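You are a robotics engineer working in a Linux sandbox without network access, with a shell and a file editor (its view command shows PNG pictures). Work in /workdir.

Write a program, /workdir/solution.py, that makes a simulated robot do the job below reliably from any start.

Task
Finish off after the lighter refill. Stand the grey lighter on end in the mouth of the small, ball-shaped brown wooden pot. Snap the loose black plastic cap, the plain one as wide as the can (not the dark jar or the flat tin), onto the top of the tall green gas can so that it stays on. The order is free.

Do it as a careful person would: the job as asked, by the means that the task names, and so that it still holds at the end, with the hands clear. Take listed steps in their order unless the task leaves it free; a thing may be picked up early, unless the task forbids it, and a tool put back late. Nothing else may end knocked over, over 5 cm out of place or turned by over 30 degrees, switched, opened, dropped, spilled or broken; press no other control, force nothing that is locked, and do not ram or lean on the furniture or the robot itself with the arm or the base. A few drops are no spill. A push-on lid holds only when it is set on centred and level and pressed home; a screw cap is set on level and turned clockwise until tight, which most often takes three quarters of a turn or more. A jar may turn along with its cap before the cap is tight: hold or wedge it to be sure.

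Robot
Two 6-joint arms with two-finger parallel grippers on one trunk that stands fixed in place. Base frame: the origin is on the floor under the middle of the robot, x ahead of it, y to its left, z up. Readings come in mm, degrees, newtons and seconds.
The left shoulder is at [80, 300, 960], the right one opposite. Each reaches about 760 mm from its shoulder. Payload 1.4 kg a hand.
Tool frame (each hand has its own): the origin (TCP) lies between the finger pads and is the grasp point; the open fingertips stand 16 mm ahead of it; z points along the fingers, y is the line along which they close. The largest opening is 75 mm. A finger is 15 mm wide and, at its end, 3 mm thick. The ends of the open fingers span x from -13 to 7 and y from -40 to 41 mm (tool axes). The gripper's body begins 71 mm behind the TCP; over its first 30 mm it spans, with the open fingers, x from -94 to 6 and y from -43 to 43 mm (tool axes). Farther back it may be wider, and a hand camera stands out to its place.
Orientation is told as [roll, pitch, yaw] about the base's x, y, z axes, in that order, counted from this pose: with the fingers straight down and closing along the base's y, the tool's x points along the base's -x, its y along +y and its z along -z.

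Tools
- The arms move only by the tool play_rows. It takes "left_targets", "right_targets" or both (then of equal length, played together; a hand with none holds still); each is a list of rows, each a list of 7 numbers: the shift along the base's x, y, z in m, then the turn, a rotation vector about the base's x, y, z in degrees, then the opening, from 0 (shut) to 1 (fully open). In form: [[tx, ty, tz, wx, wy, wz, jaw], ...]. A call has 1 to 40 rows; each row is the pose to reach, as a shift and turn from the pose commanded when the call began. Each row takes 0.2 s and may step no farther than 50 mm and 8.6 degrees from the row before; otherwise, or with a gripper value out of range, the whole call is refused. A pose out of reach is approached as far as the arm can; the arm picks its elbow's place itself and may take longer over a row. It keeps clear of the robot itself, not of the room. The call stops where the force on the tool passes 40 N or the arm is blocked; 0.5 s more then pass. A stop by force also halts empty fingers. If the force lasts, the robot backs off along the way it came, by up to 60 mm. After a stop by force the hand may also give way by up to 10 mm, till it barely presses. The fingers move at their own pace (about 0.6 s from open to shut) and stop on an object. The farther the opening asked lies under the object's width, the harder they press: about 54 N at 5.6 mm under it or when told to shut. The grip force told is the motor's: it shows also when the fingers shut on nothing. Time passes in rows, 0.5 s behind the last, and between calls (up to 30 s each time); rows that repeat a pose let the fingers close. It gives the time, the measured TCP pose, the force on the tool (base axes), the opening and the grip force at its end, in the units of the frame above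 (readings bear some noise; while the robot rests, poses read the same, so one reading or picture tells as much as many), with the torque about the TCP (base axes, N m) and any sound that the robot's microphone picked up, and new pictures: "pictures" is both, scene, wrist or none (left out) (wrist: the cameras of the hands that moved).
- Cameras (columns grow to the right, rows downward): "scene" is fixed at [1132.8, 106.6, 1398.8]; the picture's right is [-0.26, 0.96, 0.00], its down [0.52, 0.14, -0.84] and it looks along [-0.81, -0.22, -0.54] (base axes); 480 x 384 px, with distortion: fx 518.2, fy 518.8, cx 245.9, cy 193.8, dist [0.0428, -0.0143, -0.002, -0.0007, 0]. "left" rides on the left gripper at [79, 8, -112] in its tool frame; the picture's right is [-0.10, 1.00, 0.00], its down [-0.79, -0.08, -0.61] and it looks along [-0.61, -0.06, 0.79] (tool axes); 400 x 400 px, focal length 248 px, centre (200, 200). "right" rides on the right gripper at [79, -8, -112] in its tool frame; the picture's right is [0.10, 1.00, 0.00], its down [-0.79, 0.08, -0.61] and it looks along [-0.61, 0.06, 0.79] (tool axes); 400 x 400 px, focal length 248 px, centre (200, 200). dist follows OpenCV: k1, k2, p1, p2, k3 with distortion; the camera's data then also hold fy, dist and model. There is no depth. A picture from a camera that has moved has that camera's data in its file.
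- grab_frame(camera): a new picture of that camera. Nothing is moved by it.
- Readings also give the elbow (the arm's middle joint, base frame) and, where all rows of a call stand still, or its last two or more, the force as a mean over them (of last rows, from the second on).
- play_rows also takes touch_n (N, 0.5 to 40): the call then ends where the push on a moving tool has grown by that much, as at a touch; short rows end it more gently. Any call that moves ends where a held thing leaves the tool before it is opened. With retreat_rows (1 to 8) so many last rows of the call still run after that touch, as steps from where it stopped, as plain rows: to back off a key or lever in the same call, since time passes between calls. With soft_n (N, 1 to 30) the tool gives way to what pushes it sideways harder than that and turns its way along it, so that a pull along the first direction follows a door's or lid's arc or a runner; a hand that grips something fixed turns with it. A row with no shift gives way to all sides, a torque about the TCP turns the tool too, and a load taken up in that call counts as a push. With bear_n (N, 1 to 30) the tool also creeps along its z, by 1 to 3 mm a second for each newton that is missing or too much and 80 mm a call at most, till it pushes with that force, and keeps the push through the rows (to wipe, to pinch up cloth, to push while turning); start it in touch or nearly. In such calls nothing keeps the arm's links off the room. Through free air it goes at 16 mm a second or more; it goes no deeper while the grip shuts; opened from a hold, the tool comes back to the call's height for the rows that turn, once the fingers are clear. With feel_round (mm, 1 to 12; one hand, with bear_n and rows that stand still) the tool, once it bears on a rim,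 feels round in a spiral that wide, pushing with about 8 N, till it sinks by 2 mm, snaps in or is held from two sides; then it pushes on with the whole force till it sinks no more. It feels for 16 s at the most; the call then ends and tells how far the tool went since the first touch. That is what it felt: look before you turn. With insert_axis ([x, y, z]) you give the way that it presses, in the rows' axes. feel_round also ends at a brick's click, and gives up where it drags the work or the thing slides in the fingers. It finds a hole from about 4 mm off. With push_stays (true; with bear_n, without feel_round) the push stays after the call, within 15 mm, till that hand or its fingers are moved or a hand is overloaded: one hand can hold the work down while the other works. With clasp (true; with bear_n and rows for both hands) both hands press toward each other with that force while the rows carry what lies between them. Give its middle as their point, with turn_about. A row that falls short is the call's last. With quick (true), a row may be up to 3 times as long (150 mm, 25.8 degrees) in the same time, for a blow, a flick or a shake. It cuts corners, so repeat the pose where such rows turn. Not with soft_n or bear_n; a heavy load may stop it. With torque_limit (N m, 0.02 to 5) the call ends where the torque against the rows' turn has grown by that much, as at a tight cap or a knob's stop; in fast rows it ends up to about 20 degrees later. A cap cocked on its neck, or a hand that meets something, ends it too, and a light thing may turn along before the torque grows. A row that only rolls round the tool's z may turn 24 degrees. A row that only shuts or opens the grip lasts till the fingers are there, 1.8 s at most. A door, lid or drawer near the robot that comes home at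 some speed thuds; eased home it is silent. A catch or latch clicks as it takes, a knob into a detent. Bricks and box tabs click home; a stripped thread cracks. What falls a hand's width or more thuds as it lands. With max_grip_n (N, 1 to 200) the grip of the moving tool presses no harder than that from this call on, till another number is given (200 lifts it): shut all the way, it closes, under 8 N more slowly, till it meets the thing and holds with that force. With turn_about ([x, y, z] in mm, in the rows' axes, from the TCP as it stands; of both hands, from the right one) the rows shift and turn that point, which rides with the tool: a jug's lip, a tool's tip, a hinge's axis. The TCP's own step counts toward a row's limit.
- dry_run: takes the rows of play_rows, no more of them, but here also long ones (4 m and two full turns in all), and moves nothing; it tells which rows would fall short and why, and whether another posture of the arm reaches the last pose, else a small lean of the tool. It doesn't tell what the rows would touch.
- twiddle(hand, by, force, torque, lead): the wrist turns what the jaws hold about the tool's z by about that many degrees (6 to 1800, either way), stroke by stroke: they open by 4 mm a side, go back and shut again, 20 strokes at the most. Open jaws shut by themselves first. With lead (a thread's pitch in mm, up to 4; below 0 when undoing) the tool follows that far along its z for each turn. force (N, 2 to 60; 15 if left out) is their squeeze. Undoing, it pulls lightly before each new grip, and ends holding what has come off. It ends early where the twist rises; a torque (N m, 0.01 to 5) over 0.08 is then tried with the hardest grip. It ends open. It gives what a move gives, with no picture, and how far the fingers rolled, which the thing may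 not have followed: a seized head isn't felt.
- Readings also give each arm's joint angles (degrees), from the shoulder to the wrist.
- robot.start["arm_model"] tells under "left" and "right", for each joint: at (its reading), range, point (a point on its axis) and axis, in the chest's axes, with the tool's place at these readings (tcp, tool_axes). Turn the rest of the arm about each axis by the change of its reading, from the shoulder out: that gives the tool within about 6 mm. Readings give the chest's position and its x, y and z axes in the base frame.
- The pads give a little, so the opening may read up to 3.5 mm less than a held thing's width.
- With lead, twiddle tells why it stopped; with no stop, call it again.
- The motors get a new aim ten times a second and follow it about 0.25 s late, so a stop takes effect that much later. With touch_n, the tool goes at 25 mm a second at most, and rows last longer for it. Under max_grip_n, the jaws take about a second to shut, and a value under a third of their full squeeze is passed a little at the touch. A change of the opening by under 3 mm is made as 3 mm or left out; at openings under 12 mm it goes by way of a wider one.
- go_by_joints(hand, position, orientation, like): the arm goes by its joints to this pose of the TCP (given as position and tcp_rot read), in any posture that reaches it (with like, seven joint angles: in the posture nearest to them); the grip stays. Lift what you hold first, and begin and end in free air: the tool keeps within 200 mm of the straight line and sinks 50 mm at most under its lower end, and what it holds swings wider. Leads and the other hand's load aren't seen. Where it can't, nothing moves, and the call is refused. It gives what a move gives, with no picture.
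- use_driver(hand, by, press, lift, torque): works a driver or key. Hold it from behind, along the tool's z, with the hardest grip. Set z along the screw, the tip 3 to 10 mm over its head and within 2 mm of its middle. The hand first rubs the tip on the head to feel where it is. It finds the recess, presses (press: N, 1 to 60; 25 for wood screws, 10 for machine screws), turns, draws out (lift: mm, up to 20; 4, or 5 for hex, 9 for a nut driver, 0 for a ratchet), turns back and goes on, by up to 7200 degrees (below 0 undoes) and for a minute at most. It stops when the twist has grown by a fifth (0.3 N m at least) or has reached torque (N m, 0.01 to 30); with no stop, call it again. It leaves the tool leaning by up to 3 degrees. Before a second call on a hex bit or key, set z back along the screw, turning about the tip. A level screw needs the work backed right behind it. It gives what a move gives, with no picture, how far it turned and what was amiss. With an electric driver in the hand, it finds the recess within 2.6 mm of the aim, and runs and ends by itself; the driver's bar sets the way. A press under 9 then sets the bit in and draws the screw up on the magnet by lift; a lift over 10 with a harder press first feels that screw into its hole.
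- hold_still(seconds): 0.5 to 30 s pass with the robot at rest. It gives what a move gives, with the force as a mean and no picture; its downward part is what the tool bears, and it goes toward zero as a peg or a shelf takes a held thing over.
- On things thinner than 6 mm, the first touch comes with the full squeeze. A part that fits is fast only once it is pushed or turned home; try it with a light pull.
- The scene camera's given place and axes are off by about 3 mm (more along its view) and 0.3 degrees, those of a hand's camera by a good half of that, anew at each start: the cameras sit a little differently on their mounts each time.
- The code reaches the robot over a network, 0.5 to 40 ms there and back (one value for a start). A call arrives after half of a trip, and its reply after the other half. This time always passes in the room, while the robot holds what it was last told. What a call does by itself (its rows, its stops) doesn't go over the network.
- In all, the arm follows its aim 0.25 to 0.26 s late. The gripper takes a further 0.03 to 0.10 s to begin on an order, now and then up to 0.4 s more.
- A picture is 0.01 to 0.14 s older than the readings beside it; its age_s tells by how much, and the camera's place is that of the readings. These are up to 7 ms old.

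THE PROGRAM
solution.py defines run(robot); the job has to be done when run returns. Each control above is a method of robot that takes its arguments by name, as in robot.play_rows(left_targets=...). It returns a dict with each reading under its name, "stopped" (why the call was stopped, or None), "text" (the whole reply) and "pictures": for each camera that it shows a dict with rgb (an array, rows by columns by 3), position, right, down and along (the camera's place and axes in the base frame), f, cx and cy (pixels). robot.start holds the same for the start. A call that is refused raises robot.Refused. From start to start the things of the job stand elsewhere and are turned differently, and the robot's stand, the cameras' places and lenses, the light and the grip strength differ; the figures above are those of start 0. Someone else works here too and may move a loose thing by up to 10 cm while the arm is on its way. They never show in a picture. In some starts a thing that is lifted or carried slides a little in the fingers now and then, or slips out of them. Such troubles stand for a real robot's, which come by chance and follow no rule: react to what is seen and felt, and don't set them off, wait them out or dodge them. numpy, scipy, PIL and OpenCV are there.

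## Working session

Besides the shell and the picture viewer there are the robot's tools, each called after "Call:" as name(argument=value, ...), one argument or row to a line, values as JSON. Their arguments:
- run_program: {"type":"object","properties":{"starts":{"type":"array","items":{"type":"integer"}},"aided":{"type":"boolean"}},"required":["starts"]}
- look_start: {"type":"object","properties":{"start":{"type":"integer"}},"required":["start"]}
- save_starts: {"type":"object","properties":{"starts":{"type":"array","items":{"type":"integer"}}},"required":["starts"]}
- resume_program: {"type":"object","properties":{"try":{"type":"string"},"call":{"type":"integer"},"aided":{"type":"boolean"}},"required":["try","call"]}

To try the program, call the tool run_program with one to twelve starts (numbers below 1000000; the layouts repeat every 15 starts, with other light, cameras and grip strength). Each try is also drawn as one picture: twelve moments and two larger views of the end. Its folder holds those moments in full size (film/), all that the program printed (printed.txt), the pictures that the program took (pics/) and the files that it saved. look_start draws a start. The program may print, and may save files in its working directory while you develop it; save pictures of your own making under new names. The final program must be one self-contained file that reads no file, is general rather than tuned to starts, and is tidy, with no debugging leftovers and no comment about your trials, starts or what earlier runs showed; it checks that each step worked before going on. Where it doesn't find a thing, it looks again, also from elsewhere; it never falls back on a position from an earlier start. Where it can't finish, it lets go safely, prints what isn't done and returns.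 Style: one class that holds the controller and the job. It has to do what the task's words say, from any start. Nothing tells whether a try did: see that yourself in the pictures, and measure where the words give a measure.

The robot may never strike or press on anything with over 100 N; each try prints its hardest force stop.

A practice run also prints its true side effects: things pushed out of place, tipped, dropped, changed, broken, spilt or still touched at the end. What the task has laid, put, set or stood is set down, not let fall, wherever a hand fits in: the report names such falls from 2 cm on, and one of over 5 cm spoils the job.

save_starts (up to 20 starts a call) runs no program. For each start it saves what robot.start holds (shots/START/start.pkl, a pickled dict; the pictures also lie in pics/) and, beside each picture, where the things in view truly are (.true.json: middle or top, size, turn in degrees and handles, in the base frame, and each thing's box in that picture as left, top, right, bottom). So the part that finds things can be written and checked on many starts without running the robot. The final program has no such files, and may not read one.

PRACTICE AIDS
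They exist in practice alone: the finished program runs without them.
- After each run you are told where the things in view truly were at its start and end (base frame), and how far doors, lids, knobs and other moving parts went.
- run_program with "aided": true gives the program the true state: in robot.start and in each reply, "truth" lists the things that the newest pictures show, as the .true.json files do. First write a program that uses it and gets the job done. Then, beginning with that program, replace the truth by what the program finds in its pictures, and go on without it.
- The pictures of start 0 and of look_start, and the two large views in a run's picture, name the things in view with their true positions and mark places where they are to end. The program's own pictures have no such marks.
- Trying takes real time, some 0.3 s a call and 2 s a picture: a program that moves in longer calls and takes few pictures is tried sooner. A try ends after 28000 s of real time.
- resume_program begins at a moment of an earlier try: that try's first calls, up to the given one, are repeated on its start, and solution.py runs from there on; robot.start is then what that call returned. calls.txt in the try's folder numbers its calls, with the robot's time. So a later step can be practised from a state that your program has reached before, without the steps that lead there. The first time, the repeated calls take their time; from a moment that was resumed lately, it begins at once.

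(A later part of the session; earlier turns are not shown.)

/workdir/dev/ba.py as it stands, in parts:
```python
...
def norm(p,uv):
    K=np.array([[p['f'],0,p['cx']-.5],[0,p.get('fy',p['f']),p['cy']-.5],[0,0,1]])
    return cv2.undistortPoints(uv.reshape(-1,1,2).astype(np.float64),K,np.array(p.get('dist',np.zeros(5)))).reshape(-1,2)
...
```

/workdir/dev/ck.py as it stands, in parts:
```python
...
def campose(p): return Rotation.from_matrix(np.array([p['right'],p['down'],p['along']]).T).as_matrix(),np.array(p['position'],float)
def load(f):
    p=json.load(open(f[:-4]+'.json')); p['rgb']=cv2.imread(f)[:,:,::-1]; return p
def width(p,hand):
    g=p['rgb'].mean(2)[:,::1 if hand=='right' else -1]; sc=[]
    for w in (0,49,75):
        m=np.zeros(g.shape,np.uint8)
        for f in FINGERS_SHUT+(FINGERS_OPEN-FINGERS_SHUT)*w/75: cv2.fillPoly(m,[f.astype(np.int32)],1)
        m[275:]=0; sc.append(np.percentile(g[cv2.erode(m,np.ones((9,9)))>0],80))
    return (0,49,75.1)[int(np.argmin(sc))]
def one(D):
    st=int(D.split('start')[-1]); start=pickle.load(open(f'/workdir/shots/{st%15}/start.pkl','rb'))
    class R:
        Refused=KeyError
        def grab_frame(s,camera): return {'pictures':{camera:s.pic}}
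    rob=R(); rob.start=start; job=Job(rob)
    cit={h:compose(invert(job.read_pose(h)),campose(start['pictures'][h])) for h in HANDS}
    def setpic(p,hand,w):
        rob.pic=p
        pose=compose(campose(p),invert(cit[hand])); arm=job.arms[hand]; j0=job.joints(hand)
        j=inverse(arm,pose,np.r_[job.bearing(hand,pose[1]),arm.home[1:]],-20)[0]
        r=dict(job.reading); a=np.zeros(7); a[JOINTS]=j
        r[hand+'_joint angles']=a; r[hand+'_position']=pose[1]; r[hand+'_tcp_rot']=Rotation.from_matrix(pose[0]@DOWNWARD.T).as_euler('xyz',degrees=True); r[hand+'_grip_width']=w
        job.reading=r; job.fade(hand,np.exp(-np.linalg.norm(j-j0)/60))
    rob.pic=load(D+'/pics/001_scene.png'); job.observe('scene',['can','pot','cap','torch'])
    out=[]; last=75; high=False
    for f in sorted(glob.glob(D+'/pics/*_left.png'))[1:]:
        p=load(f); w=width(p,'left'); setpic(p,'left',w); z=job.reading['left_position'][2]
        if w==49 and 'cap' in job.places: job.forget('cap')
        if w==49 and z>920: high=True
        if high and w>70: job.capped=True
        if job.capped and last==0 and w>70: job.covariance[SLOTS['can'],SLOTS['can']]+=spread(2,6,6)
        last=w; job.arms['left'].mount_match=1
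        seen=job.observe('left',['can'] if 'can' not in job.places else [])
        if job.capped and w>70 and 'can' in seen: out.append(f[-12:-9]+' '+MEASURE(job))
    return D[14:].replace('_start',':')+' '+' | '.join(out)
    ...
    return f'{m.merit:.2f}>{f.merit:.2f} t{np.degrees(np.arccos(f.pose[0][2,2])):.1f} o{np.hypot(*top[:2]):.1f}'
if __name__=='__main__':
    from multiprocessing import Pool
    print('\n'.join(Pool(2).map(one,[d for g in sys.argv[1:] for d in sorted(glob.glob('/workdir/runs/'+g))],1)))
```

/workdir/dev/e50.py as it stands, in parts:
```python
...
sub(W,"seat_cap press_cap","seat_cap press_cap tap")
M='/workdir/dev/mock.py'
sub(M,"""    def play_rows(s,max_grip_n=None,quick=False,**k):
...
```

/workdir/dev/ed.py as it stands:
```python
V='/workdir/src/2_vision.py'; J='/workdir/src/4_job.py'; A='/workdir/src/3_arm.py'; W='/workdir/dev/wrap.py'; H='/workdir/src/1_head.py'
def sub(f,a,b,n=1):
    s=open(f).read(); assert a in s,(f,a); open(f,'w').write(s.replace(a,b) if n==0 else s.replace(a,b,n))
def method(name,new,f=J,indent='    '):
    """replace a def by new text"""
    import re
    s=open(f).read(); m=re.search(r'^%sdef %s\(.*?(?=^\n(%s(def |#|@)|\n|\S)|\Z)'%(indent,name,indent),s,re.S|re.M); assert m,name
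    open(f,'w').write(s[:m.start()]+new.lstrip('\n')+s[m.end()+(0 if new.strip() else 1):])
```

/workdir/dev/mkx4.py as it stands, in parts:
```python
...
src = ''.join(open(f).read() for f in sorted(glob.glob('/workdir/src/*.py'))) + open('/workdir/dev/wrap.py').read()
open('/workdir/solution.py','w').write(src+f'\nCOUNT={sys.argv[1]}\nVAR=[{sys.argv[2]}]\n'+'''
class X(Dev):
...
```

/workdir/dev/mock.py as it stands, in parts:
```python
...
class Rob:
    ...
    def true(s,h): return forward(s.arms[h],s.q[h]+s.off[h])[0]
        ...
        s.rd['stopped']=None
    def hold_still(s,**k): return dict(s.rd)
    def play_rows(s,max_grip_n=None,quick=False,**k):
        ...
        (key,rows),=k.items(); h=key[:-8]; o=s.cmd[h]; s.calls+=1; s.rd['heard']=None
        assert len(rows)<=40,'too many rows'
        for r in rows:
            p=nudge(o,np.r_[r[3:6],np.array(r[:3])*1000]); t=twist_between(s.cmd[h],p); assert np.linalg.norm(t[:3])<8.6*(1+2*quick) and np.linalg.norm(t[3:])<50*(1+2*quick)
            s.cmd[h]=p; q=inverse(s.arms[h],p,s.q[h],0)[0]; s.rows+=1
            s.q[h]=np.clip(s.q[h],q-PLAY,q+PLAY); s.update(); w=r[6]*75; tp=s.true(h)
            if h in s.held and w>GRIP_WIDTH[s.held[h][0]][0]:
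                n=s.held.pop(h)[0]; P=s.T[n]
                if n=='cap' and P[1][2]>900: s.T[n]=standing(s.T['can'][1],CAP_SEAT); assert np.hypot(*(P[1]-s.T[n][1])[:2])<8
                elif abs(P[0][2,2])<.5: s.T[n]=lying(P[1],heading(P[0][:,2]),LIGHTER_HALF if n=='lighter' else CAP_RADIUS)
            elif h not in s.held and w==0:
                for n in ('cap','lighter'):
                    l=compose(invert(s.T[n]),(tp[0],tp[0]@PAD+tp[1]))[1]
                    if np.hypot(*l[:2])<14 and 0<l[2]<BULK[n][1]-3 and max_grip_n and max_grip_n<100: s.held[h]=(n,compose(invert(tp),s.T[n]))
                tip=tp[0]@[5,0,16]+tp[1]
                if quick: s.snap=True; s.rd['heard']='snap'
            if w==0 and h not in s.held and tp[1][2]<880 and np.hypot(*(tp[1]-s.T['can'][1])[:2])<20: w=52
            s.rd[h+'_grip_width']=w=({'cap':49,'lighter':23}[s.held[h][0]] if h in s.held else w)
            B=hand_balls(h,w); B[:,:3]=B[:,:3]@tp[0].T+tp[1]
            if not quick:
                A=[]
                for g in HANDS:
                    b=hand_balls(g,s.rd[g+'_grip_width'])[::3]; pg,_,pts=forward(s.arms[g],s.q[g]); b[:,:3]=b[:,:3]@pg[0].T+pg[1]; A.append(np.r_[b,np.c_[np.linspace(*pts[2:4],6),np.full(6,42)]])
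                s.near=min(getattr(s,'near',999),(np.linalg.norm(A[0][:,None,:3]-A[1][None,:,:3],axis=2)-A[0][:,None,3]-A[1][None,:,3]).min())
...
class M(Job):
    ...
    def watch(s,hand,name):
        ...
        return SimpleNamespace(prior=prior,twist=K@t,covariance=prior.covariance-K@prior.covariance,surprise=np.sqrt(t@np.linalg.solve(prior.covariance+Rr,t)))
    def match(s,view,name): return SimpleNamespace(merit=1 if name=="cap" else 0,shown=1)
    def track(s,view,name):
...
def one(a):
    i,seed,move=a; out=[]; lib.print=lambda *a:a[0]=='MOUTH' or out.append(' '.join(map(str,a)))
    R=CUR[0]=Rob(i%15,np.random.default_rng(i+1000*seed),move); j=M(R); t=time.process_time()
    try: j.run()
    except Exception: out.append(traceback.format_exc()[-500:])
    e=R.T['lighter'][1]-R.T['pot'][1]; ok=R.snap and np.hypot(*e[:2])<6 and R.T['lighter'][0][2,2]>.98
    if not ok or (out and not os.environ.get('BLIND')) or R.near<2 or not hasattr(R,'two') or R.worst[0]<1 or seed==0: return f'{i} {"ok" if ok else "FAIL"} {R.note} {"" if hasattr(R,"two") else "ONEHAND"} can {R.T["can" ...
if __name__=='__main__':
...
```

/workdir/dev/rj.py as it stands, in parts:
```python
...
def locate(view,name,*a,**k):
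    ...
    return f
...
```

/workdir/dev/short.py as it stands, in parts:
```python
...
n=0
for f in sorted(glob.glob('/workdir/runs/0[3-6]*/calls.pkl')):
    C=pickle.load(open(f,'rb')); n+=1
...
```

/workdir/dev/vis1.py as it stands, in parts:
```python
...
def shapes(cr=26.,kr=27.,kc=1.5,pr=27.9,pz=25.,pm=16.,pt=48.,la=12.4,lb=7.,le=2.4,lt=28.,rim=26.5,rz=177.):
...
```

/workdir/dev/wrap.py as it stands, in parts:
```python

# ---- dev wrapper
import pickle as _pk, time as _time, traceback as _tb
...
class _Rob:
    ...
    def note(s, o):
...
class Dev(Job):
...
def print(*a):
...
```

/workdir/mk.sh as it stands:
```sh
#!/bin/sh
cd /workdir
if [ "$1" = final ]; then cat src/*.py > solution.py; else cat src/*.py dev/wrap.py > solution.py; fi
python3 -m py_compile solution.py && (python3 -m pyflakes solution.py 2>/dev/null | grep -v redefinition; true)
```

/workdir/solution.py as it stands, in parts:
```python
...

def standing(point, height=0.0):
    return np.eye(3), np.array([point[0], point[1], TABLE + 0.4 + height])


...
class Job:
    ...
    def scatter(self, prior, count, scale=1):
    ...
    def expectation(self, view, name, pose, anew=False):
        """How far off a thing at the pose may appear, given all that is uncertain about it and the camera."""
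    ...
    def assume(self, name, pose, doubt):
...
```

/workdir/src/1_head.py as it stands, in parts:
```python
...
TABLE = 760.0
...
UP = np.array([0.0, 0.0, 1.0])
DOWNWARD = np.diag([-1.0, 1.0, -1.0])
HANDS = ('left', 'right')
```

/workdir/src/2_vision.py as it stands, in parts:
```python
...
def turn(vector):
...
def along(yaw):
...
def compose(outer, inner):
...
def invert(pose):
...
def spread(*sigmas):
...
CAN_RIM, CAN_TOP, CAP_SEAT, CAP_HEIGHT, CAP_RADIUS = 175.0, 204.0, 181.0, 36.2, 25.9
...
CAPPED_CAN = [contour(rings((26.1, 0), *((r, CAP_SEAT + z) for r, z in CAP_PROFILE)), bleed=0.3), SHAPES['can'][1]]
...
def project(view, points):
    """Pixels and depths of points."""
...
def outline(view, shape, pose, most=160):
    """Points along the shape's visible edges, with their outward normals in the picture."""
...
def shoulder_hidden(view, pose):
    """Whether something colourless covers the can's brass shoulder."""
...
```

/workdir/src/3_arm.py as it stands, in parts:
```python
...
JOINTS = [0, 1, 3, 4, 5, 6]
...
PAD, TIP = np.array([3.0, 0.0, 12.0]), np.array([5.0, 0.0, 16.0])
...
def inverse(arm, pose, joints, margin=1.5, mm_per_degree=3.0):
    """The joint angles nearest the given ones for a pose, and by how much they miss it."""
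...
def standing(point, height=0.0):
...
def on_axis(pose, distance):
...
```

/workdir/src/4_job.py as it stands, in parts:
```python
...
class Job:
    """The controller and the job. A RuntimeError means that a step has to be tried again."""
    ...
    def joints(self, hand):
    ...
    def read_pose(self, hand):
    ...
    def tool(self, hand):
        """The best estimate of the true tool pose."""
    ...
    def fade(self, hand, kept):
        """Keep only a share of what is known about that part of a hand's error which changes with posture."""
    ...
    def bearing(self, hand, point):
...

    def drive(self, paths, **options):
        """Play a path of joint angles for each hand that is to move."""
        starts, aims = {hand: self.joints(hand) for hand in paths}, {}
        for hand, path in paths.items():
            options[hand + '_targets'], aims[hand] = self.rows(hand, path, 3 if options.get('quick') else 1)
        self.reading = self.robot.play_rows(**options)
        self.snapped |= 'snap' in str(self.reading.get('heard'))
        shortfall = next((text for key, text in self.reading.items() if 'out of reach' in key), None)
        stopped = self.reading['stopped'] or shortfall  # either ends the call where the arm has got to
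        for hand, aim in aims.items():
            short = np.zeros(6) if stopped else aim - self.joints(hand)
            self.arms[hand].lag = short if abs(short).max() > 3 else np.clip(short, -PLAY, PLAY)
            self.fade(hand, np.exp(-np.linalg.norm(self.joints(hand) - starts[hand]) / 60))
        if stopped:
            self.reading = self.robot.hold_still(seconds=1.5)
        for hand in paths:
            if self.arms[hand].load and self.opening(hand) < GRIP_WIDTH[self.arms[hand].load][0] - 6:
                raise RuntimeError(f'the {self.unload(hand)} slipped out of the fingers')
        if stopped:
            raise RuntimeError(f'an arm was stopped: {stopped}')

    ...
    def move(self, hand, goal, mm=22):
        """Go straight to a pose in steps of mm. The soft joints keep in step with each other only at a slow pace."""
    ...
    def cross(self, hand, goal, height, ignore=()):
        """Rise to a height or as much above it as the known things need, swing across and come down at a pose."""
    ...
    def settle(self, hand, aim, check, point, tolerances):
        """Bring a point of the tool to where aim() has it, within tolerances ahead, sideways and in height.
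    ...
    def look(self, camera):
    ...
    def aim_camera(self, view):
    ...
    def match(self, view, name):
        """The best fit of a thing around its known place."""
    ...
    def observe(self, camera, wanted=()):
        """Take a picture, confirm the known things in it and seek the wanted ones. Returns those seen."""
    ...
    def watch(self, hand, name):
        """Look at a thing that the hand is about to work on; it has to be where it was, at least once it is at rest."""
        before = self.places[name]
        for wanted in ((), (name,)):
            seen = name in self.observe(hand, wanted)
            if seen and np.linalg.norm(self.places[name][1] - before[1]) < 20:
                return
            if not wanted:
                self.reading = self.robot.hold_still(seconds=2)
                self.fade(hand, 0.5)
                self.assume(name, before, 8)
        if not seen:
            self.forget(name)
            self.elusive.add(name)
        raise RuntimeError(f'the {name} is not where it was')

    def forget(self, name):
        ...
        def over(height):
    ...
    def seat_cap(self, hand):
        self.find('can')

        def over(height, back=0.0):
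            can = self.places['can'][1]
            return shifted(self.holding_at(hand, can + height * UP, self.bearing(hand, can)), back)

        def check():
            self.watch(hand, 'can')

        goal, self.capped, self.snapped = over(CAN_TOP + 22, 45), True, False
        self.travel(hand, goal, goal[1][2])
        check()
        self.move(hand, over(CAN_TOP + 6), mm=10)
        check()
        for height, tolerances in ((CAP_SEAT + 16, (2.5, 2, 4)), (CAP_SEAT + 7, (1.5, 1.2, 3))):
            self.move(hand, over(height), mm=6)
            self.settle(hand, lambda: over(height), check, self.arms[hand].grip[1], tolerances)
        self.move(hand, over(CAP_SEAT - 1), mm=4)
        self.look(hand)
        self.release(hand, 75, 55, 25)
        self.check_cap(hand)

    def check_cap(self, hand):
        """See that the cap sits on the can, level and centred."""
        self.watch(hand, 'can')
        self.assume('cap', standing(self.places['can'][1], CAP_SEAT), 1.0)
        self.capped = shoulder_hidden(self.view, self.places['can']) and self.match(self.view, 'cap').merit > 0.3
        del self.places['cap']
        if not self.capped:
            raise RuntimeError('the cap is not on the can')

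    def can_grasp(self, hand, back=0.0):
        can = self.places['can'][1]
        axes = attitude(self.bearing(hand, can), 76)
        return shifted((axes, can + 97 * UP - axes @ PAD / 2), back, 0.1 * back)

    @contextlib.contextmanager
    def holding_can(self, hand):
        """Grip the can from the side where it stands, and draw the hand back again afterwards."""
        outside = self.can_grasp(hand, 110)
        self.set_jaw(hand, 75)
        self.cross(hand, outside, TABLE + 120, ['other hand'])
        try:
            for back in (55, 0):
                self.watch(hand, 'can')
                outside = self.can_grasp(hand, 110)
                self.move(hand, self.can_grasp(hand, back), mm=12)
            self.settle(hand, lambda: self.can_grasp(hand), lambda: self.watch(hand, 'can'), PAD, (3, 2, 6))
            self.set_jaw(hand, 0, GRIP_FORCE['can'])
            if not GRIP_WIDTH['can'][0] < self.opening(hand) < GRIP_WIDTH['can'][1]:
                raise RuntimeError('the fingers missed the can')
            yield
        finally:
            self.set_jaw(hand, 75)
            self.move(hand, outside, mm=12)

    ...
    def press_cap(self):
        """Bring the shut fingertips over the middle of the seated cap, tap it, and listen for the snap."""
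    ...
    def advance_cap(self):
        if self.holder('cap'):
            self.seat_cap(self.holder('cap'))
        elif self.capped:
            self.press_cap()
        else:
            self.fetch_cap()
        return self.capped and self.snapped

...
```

View /workdir/v/a.png

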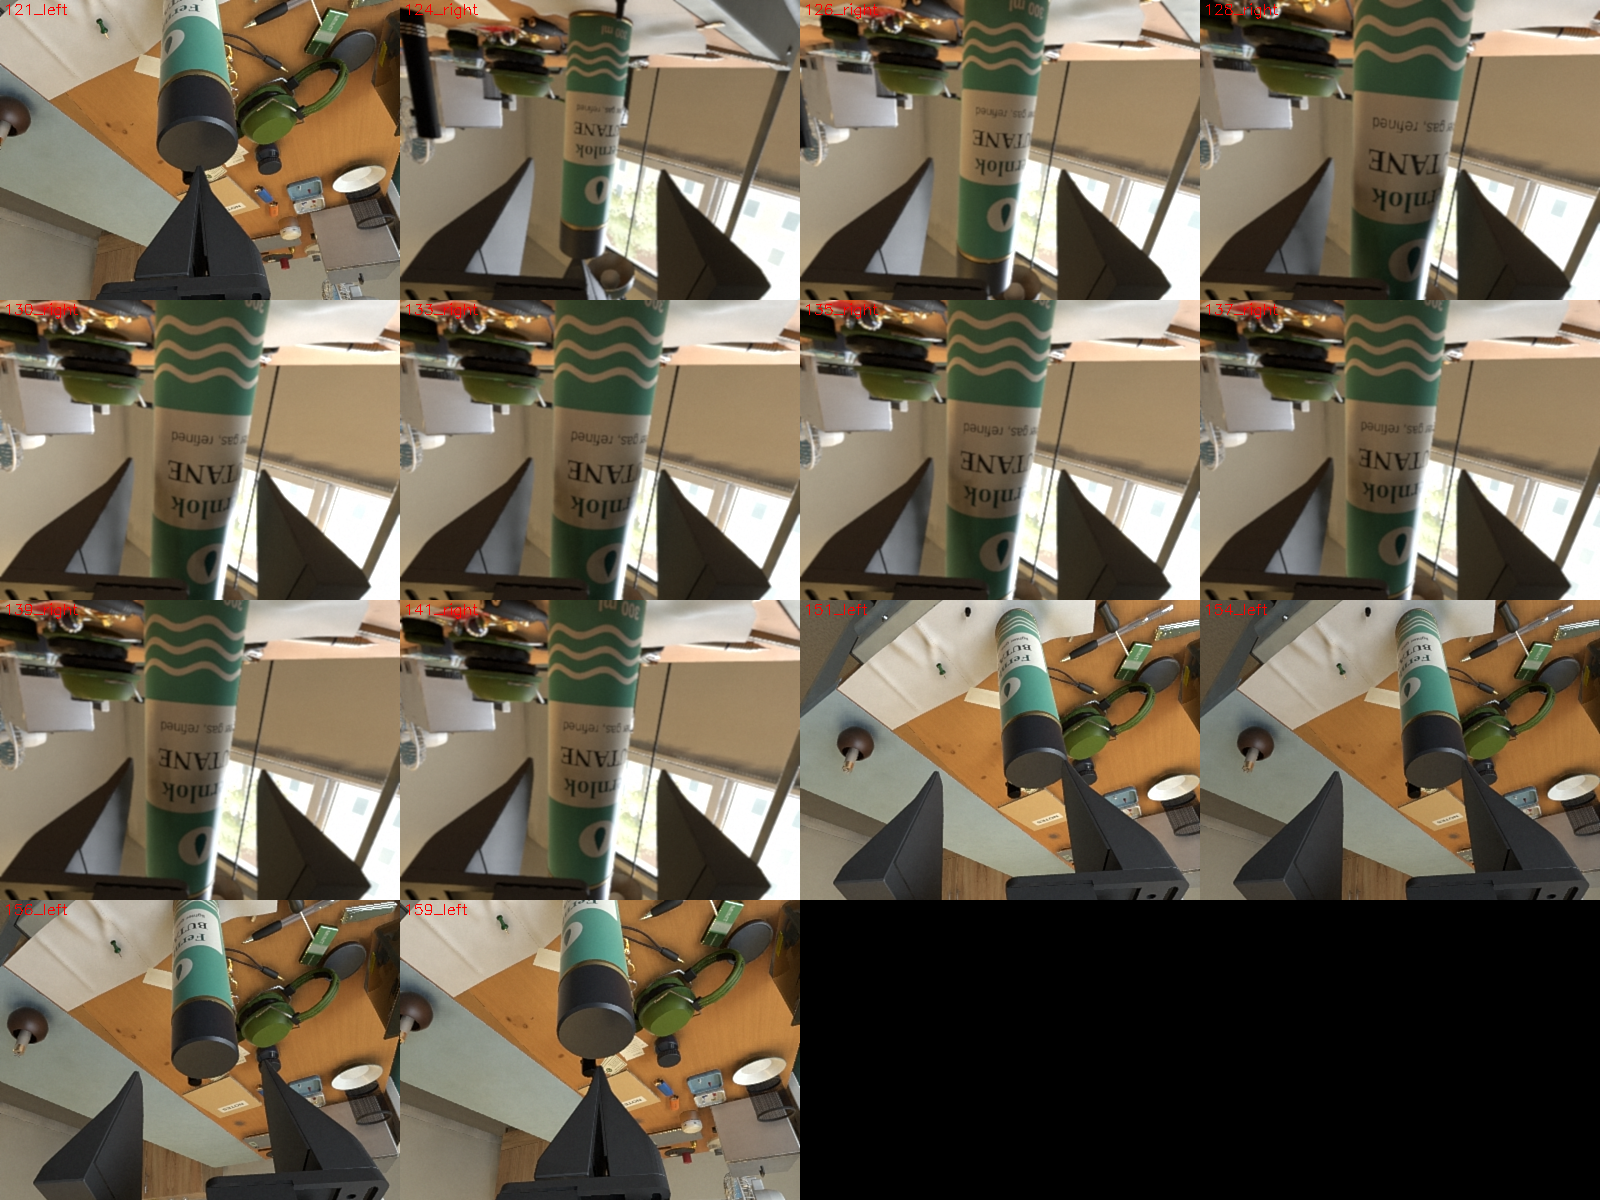

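```bash
cd /workdir; cat > dev/rk.py <<'E'
"""replay the right hand's looks at the can: rk.py RUNNAME"""
import sys,pickle,json,cv2,glob,numpy as np
from ck import *
import ck
def run(D,show=True):
    st=int(D.split('start')[-1]); start=pickle.load(open(f'/workdir/shots/{st%15}/start.pkl','rb'))
    class R:
        Refused=KeyError
        def grab_frame(s,camera): return {'pictures':{camera:s.pic}}
    rob=R(); rob.start=start; job=Job(rob)
    cit={h:compose(invert(job.read_pose(h)),campose(start['pictures'][h])) for h in HANDS}
    def setpic(p,hand,w):
        rob.pic=p
        pose=compose(campose(p),invert(cit[hand])); arm=job.arms[hand]; j0=job.joints(hand)
        j=inverse(arm,pose,np.r_[job.bearing(hand,pose[1]),arm.home[1:]],-20)[0]
        r=dict(job.reading); a=np.zeros(7); a[JOINTS]=j
        r[hand+'_joint angles']=a; r[hand+'_position']=pose[1]; r[hand+'_tcp_rot']=Rotation.from_matrix(pose[0]@DOWNWARD.T).as_euler('xyz',degrees=True); r[hand+'_grip_width']=w
        job.reading=r; job.fade(hand,np.exp(-np.linalg.norm(j-j0)/60))
    rob.pic=load(D+'/pics/001_scene.png'); job.observe('scene',['can','pot','cap','torch'])
    high=False; ims=[]; out=[]
    for f in sorted(glob.glob(D+'/pics/*_left.png')+glob.glob(D+'/pics/*_right.png'))[2:]:
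        hand=f.split('_')[-1][:-4]; n=int(f.split('/')[-1][:3]); p=load(f); w=width(p,hand)
        if hand=='right': w=75.1 if job.capped or n<6 else 38
        setpic(p,hand,w); z=job.reading['left_position'][2]
        if hand=='left':
            if w==49 and 'cap' in job.places: job.forget('cap')
            if w==49 and z>920: high=True
            if high and w>70: job.capped=True
        job.arms[hand].mount_match=1
        if hand=='right' and job.capped:
            view=job.look(hand); view.shapes['can']=CAPPED_CAN; job.aim_camera(view); prior=job.places['can']; fit=job.match(view,'can')
            im=np.ascontiguousarray(p['rgb'][:300,100:300,::-1]); im=cv2.resize(im,None,fx=2,fy=2)
            for pose,c in ((prior,(255,0,0)),(fit.pose,(0,0,255))):
                for _,pts,_ in outline(view,CAPPED_CAN,pose):
                    for q in project(view,pts)[0]: cv2.circle(im,(int((q[0]-100)*2+.5),int(q[1]*2+.5)),1,c,-1)
            cv2.putText(im,str(n),(3,14),0,0.5,(0,0,255),1); ims.append(im)
            seen=job.observe(hand)
            rel=compose(invert(job.tool(hand)),(np.eye(3),job.places['can'][1]+97*UP))[1]
            out.append(f'{n} m{fit.merit:.2f} s{fit.surprise:.1f} {rel[1]:.0f},{rel[2]:.0f}'+('' if 'can' in seen else ' NO'))
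        else: job.observe(hand,['can'] if 'can' not in job.places else [])
    if show:
        ims=ims[:8]
        while len(ims)%4: ims.append(ims[0]*0)
        cv2.imwrite('/workdir/v/a.png',np.vstack([np.hstack(ims[i:i+4]) for i in range(0,len(ims),4)]))
    return D[14:].replace('_start',':')+' '+' | '.join(out)
def quiet(D): return run(D,False)
if __name__=='__main__':
    ds=[d for g in sys.argv[1:] for d in sorted(glob.glob('/workdir/runs/'+g))]
    from multiprocessing import Pool
    print(run(ds[0]) if len(ds)==1 else '\n'.join(Pool(2).map(quiet,ds,1)))
E
cd dev; OMP_NUM_THREADS=1 python3 rk.py 072_start406534
```

```text
072:406534 124 m0.63 s2.2 -5,111 | 126 m0.53 s1.9 -2,58 | 128 m0.53 s1.1 2,-0 | 130 m0.51 s5.0 2,1 | 133 m0.67 s2.3 2,-0 | 135 m0.36 s6.3 -0,-6 | 137 m0.69 s1.8 -1,-2 | 139 m0.66 s0.8 -1,-3 | 141 m0.62 s2.9 0,4 | 164 m0.60 s2.5 3,117 | 166 m0.60 s2.1 -3,61 | 168 m0.57 s0.8 -2,8
```

View /workdir/v/a.png

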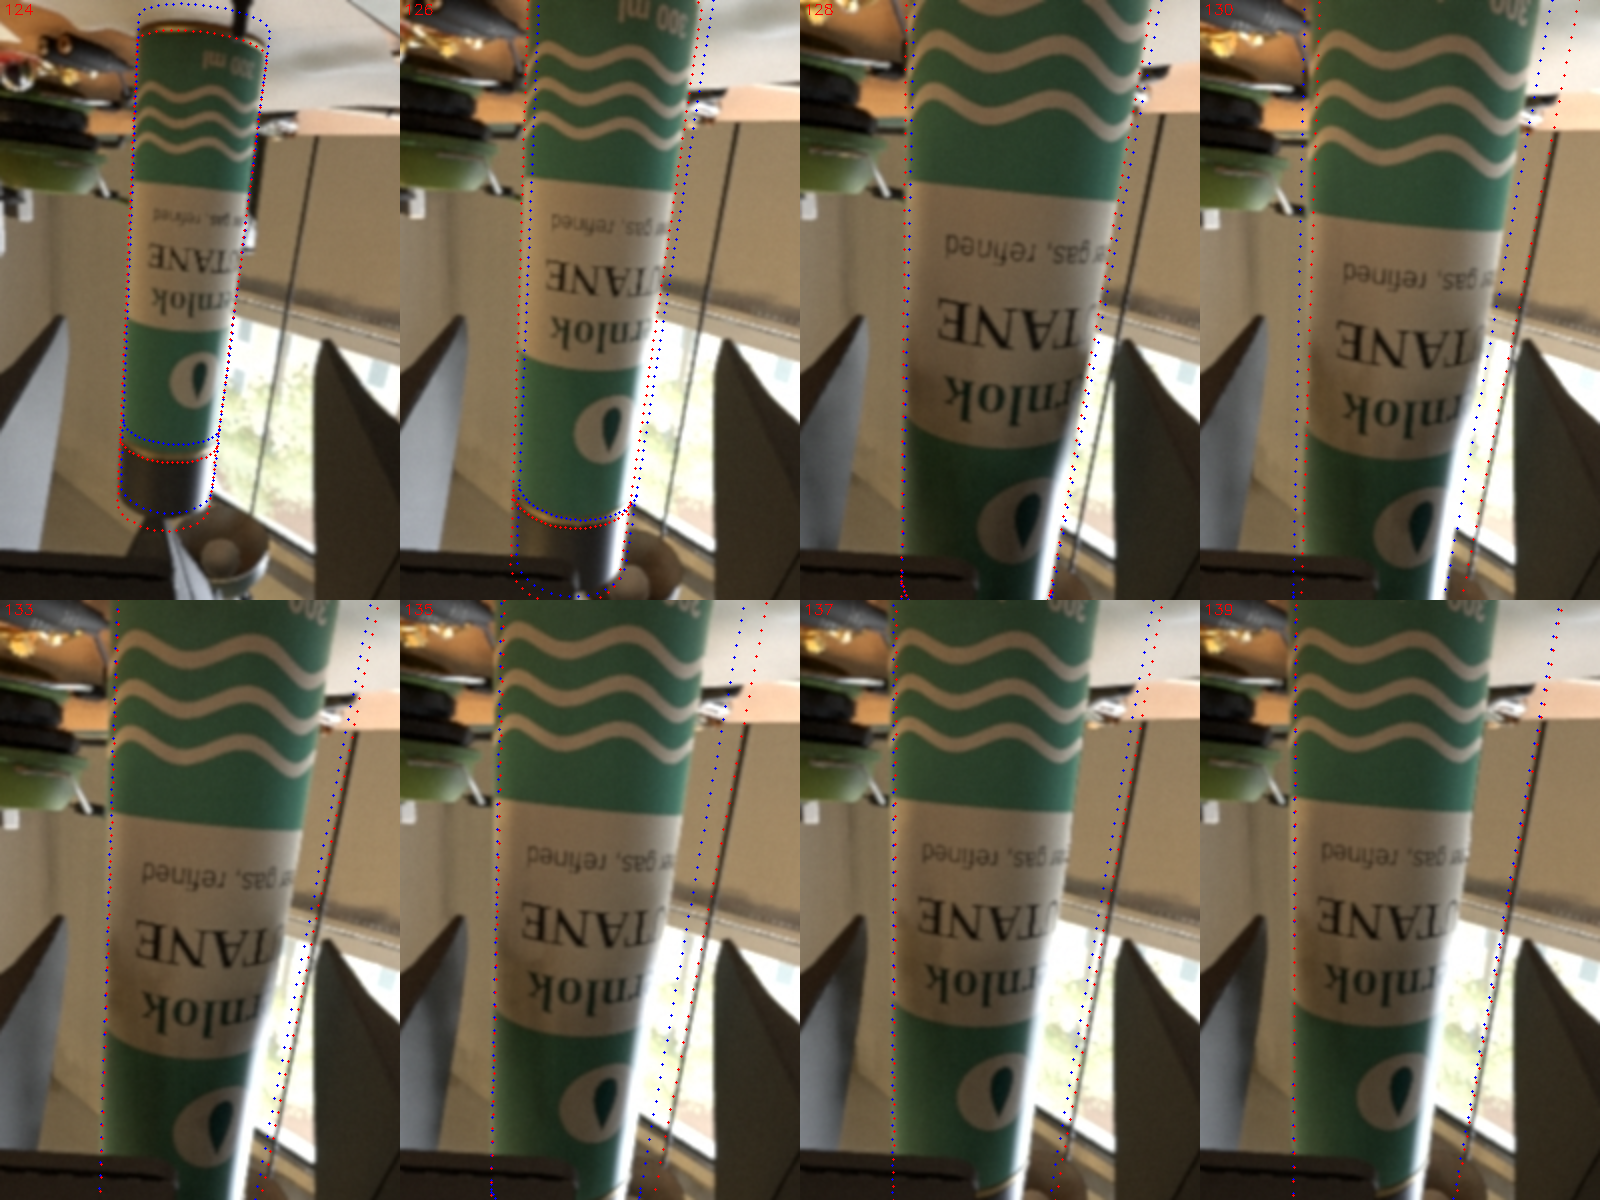

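```bash
cd /workdir/dev; python3 - <<'E'
s=open('rk.py').read()
s=s.replace("            seen=job.observe(hand)\n","            r0=compose(invert(job.tool(hand)),(np.eye(3),job.places['can'][1]+97*UP))[1]; seen=job.observe(hand)\n")
s=s.replace("out.append(f'{n} m{fit.merit:.2f} s{fit.surprise:.1f} {rel[1]:.0f},{rel[2]:.0f}'","out.append(f'{fit.merit:.2f}/{fit.surprise:.0f} {r0[1]:.1f},{r0[2]:.0f}>{rel[1]:.1f},{rel[2]:.0f}'")
s=s.replace("' | '.join(out)","' | '.join(out[1:6])")
open('rk.py','w').write(s)
E
OMP_NUM_THREADS=1 python3 rk.py '072*' '064*' | cut -c1-190
```

```text
multiprocessing.pool.RemoteTraceback: 
"""
Traceback (most recent call last):
  File "/workdir/dev/rk.py", line 46, in quiet
    def quiet(D): return run(D,False)
                         ~~~^^^^^^^^^
  File "/workdir/dev/rk.py", line 33, in run
    for pose,c in ((prior,(255,0,0)),(fit.pose,(0,0,255))):
                                      ^^^^^^^^
AttributeError: 'types.SimpleNamespace' object has no attribute 'pose'
"""

The above exception was the direct cause of the following exception:

Traceback (most recent call last):
  File "/workdir/dev/rk.py", line 50, in <module>
    print(run(ds[0]) if len(ds)==1 else '\n'.join(Pool(2).map(quiet,ds,1)))
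                                                  ~~~~~~~~~~~^^^^^^^^^^^^
AttributeError: 'types.SimpleNamespace' object has no attribute 'pose'
```

```bash
cd /workdir/dev; sed -i "s/            im=np.ascontiguousarray/            if not hasattr(fit,'pose'): continue\n            im=np.ascontiguousarray/" rk.py; OMP_NUM_THREADS=1 python3 rk.py '072*' '064_start[2-9]*' 2>&1| cut -c1-190
```

```text
072:28273 0.66/1 0.6,59>2.4,61 | 0.76/1 2.2,9>3.3,8 | 0.78/1 1.9,9>2.5,8
072:406534 0.53/2 0.5,59>-2.2,58 | 0.53/1 1.0,7>2.4,-0 | 0.51/5 -1.3,5>1.7,1 | 0.67/2 1.5,1>2.0,-0 | 0.36/6 -2.4,8>-0.2,-6
072:524677 0.79/2 -4.8,65>-4.1,64 | 0.85/1 -1.1,8>-2.5,8 | 0.66/2 -5.3,110>-3.6,114 | 0.82/2 -3.6,57>-3.9,60 | 0.80/1 -0.7,5>-0.8,8
072:565022 0.72/1 1.3,59>0.7,59 | 0.75/1 2.6,6>0.8,8 | 0.71/1 -1.8,114>-0.8,112 | 0.78/2 4.1,63>1.6,63 | 0.78/1 3.7,6>3.5,8
072:643611 0.58/0 -2.3,61>-2.4,60 | 0.75/1 2.0,6>-0.6,7 | 0.76/0 -0.3,8>-0.2,8
072:746813 0.68/1 -0.3,62>-2.7,61 | 0.77/1 1.4,6>1.5,7 | 0.77/1 -0.3,6>-0.6,7
072:822789 0.71/2 0.2,59>0.9,59 | 0.74/1 3.6,5>2.3,5
072:90476 0.71/3 -1.4,61>-1.2,60 | 0.74/0 -2.2,7>-1.7,7 | 0.51/2 0.7,104>6.0,109 | 0.57/2 -4.8,53>-4.3,58 | 0.70/2 0.3,4>-0.5,7
064:215056 0.76/2 -5.7,60>-5.5,59 | 0.73/1 -1.7,6>-4.2,6
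064:279101 0.68/2 -2.3,62>-2.0,61 | 0.78/0 -4.8,7>-4.5,7 | 0.75/0 -2.9,6>-3.1,6
064:31574 0.77/1 -4.4,63>-4.1,63 | 0.77/1 -1.2,9>-3.2,10
064:412104 0.62/3 2.6,60>3.0,60 | 0.62/1 1.5,6>3.8,1 | 0.67/1 5.3,-0>4.5,0 | 0.69/1 0.6,111>1.7,114 | 0.51/2 2.8,60>2.9,62
064:483075 0.66/2 -2.4,60>-1.8,59 | 0.83/1 1.9,5>-0.1,7
064:542065 0.75/3 -3.4,61>-2.3,60 | 0.75/1 1.7,7>-0.2,6
064:617585 0.73/2 6.6,64>4.1,66 | 0.79/1 6.1,8>4.8,10 | 0.76/1 2.9,10>3.0,10
064:634534 0.83/2 -1.4,58>-1.4,58 | 0.85/1 2.9,5>0.5,6
064:690223 0.77/3 -1.6,63>-1.0,65 | 0.82/0 1.6,8>1.0,9
064:919422 0.69/1 1.0,59>-0.8,58 | 0.87/1 0.9,6>-0.3,6
064:985867 0.68/2 -3.0,63>-4.8,62 | 0.66/1 -1.0,8>-0.5,8
```

```bash
cd /workdir/dev; cat > hs.py <<'E'
"""replay wrapper runs with their own code up to the cap's release; measured height over the seat, then askew measure"""
import sys,pickle,glob,numpy as np
class Done(Exception): pass
def one(D):
    try: L=pickle.load(open(D+'/calls.pkl','rb'))
    except Exception: return None
    G={}; exec(open(D+'/solution.py').read().split('# ---- dev wrapper')[0],G); G['print']=lambda *a:None; out=[]
    class R:
        Refused=KeyError; start=L['start']; i=0; again=False
        def __getattr__(s,name):
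            def call(**k):
                if s.again: return L['calls'][s.i-1][2]
                if s.i>=len(L['calls']): raise Done
                n,_,o=L['calls'][s.i]; s.i+=1
                if n!=name: out.append('DIVERGED'); raise Done
                return o
            return call
    class J(G['Job']):
        def release(s,hand,*a,**k):
            if s.arms[hand].load=='cap':
                import copy; rob=s.robot; s.robot=None; t=copy.deepcopy(s); s.robot=t.robot=rob; rob.again=True
                f0=G['compose'](t.tool(hand),t.arms[hand].grip)[1]-t.places['can'][1]
                seen=t.observe(hand); rob.again=False; P=G['compose'](t.tool(hand),t.arms[hand].grip); f=P[1]-t.places['can'][1]
                out.append(f'h {f0[2]-181:.1f}>{f[2]-181:.1f} xy {np.hypot(*f[:2]):.1f} tilt {np.degrees(np.arccos(P[0][2,2])):.1f} {"" if "can" in seen else "NO"}')
            return super().release(hand,*a,**k)
        def check_cap(s,hand):
            super().check_cap(hand)
            import copy; rob=s.robot; s.robot=None; t=copy.deepcopy(s); s.robot=rob
            seat=G['standing'](t.places['can'][1],181); t.assume('cap',seat,1.0); t.aim_camera(t.view)
            p=t.expectation(t.view,'cap',seat); p.covariance=p.covariance+G['spread'](6,6,0,2,2,0)
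            f=G['locate'](t.view,'cap',t.scatter(p,8),10,lambda pose:p); top=G['on_axis'](f.pose,36.2)-seat[1]
            out.append(f'[{f.merit:.2f} {np.degrees(np.arccos(f.pose[0][2,2])):.0f} {np.hypot(*top[:2]):.1f}]')
    try: J(R()).run()
    except Done: pass
    except Exception as e: out.append(repr(e))
    return D[14:].replace('_start',':')+' '+' '.join(out)
from multiprocessing import Pool
print('\n'.join(filter(None,Pool(2).map(one,[d for g in sys.argv[1:] for d in sorted(glob.glob('/workdir/runs/'+g))],1))))
E
time OMP_NUM_THREADS=1 python3 hs.py '059*' '060*' '063*' '069*' 2>&1 | cut -c1-200
```

```text
059:755590 h -1.1>-0.8 xy 0.7 tilt 1.4  [0.82 5 2.5] [0.71 2 1.9] [0.72 3 1.8] [0.70 3 1.2] [0.73 1 0.7]
059:770795 h 1.3>0.9 xy 0.6 tilt 0.4  [0.82 1 1.2] [0.75 2 1.2] [0.75 2 1.1]
059:783469 h 2.5>2.4 xy 2.2 tilt 0.5  [0.86 1 0.4] [0.79 3 1.8] [0.82 2 2.2]
059:805107 h -0.7>-0.7 xy 1.3 tilt 0.8  [0.89 1 2.1] [0.75 1 1.1] [0.75 2 1.7]
059:862920 h -1.7>-1.4 xy 0.9 tilt 0.5  [0.69 1 0.6] [0.78 1 0.2] [0.80 1 1.3]
059:909872 h -0.6>-0.5 xy 1.0 tilt 0.7  [0.77 1 0.3] [0.80 1 0.4] [0.77 3 1.9] [0.68 2 0.5] [0.77 1 1.0]
059:979214 h -0.7>-0.5 xy 1.1 tilt 0.4  [0.75 0 1.9] [0.83 3 1.9] [0.83 3 1.3]
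059:982438 h -4.0>-4.7 xy 1.7 tilt 2.5  [0.86 1 0.8] [0.77 4 2.7] [0.70 2 2.1]
060:166522 h -0.8>-1.1 xy 1.9 tilt 0.4  [0.90 1 0.8] [0.78 3 1.0] [0.74 1 1.1]
060:240759 h -0.1>-0.4 xy 1.1 tilt 0.3  [0.87 1 1.0] [0.77 3 1.7] [0.75 1 0.6]
060:276113 h 1.6>0.5 xy 2.6 tilt 1.2  [0.87 0 1.1] [0.78 2 0.7] [0.75 1 0.7]
060:293613 h 0.2>-0.0 xy 1.3 tilt 0.6  [0.87 1 0.6] [0.77 3 0.8] [0.74 2 1.1]
060:317581 h -0.3>-0.6 xy 1.5 tilt 0.7  [0.86 0 0.9] [0.77 2 0.6] [0.77 1 1.1]
060:490318 h -0.4>-0.5 xy 1.0 tilt 0.2  [0.86 0 0.8] [0.82 3 1.6] [0.68 6 8.1]
060:583161 h -0.2>0.1 xy 0.3 tilt 0.3  [0.87 1 0.5] [0.79 3 1.2] [0.73 2 1.1]
060:809201 h -1.4>-1.1 xy 0.3 tilt 0.1  [0.86 1 1.0] [0.74 1 1.3] [0.77 2 1.0]
063:240759 DIVERGED
069:10 DIVERGED
069:13 DIVERGED
069:137732 DIVERGED
069:4 DIVERGED
069:7 DIVERGED
real	3m57.564s
user	7m27.763s
sys	0m13.893s
```

```bash
cd /workdir/dev; cat > e74.py <<'E'
from ed import *
sub(J,'''    def drive(self, paths, **options):
''','''    def note(self, reading):
        self.reading = reading
        self.snapped |= 'snap' in str(reading.get('heard'))

    def drive(self, paths, **options):
''')
sub(J,'''        self.reading = self.robot.play_rows(**options)
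        self.snapped |= 'snap' in str(self.reading.get('heard'))
''','''        self.note(self.robot.play_rows(**options))
''')
sub(J,"self.reading = self.robot.hold_still(seconds=1.5)","self.note(self.robot.hold_still(seconds=1.5))")
sub(J,"self.reading = self.robot.hold_still(seconds=2)","self.note(self.robot.hold_still(seconds=2))")
method('match','''
    def match(self, view, name, tilt=0):
        """The best fit of a thing around its known place, where it may be tilted by some degrees."""
        self.aim_camera(view)
        prior = self.expectation(view, name, self.places[name])
        prior.covariance += spread(tilt, tilt, 0, 0, 0, 0)
        doubt = np.sqrt(prior.covariance.diagonal()[3:].max())
        guesses = self.scatter(prior, 24 if doubt > 8 or tilt else 3)
        return locate(view, name, guesses, 2.5 * doubt + 4, lambda pose: prior)
''')
sub(J,'''        self.move(hand, over(CAP_SEAT - 1), mm=4)
        self.look(hand)
''','''        for _ in range(4):  # the joints may stick, and a cap that drops can land askew
            self.move(hand, over(CAP_SEAT - 1), mm=4)
            check()
            if compose(self.tool(hand), self.arms[hand].grip)[1][2] < TABLE + CAP_SEAT + 2:
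                break
''')
method('check_cap','''
    def check_cap(self, hand):
        """See that the cap sits on the can, level and centred. If it sits askew, it counts as a loose thing again."""
        self.watch(hand, 'can')
        can = self.places['can']
        self.assume('cap', standing(can[1], CAP_SEAT), 2)
        fit = self.match(self.view, 'cap', tilt=6)
        del self.places['cap']
        self.capped = shoulder_hidden(self.view, can) and fit.merit > 0.3
        if not self.capped:
            raise RuntimeError('the cap is not on the can')
        if not self.snapped and np.hypot(*(on_axis(fit.pose, CAP_HEIGHT) - can[1])[:2]) > 5:
            self.places['cap'] = fit.pose
            raise RuntimeError('the cap sits askew')
''')
sub(J,"        elif self.capped:\n            self.press_cap()","        elif self.capped and 'cap' not in self.places:\n            self.press_cap()")
sub(J,'''            self.settle(hand, lambda: self.can_grasp(hand), lambda: self.watch(hand, 'can'), PAD, (3, 2, 6))
''','''            self.watch(hand, 'can')  # only once: from so near, any upright line may pass for a side of the can
            self.settle(hand, lambda: self.can_grasp(hand), lambda: None, PAD, (8, 2, 6))
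''')
M='/workdir/dev/mock.py'
sub(M,'''def match(s,view,name): return SimpleNamespace(merit=1 if name=="cap" else 0,shown=1)''','''def match(s,view,name,tilt=0):
        T=s.robot.T; return SimpleNamespace(merit=1 if name=="cap" else 0,shown=1,pose=tilt and (T['cap'][0],T['cap'][1]-T['can'][1]*[1,1,0]+s.places['can'][1]*[1,1,0]))''')
sub(M,'''assert np.hypot(*(P[1]-s.T[n][1])[:2])<8
''','''assert np.hypot(*(P[1]-s.T[n][1])[:2])<8; s.cock()
''')
sub(M,'''    def hold_still(s,**k)''','''    ncock=0
    def cock(s):
        if s.ncock<int(os.environ.get('ASKEW',0)):
            s.ncock+=1; d=along(s.rng.uniform(0,360)); s.T['cap']=turn(10*np.cross(UP,d)),s.T['cap'][1]+4*d+UP
    def hold_still(s,**k)''')
sub(M,"                if quick: s.snap=True;","                if quick and s.T['cap'][0][2,2]>.995: s.snap=True;")
sub(M,"(out and not os.environ.get('BLIND'))","([o for o in out if 'askew' not in o] and not os.environ.get('BLIND'))")
E
python3 e74.py; cd ..; ./mk.sh; cd dev; time OMP_NUM_THREADS=1 python3 mock.py 15 1; ASKEW=1 OMP_NUM_THREADS=1 python3 mock.py 30 2 | cut -c1-300
```

```text
real	0m41.161s
user	1m19.617s
sys	0m0.127s
```

```bash
cd /workdir; cat > dev/mka.py <<'E'
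"""wrapper build that leaves the cap askew at its first release (overwrites solution.py)"""
import os
os.system('/workdir/mk.sh')
open('/workdir/solution.py','a').write('''

_release = Dev.release
def _askew(s, hand, *a, **k):
    if s.arms[hand].load == 'cap' and not hasattr(s, 'cocked'):
        s.cocked = True
        can = s.places['can'][1]
        lay = int(round((can[1] - 63) / 50)) + 3 * int(round((can[0] - 499) / 50))
        swing = [180, 0, 90, -90, 135, -45][lay % 6]
        d = along(s.bearing(hand, can) + swing)
        print('askew injected', swing)
        for up, share in ((7, 0), (7, 1), (2, 1)):
            goal = turn(10 * share * np.cross(UP, d)), can + (CAP_SEAT + up) * UP + 3.5 * d * share
            s.move(hand, compose(goal, invert(s.arms[hand].grip)), mm=4)
    return _release(s, hand, *a, **k)
Dev.release = _askew
''')
E
python3 dev/mka.py; python3 - <<'E'
import glob,json
for s in range(15):
    for f in glob.glob(f'/workdir/shots/{s}/pics/*scene*.true.json'):
        d=json.load(open(f)); d=d if isinstance(d,list) else next(v for v in d.values() if isinstance(v,list))
        c=[t for t in d if t['name']=='butane can'][0]['centre']; print(s,c[:2],[180,0,90,-90,135,-45][(round((c[1]-63)/50)+3*round((c[0]-499)/50))%6],end='; ')
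E
```

```text
0 [549.0, 113.0] 135; 1 [499.0, 113.0] 0; 2 [499.0, 63.0] 180; 3 [499.0, 113.0] 0; 4 [499.0, 113.0] 0; 5 [499.0, 113.0] 0; 6 [499.0, 113.0] 0; 7 [499.0, 113.0] 0; 8 [499.0, 113.0] 0; 9 [499.0, 113.0] 0; 10 [499.0, 163.0] 90; 11 [499.0, 113.0] 0; 12 [499.0, 113.0] 0; 13 [549.0, 163.0] -45; 14 [499.0, 63.0] 180; 
```

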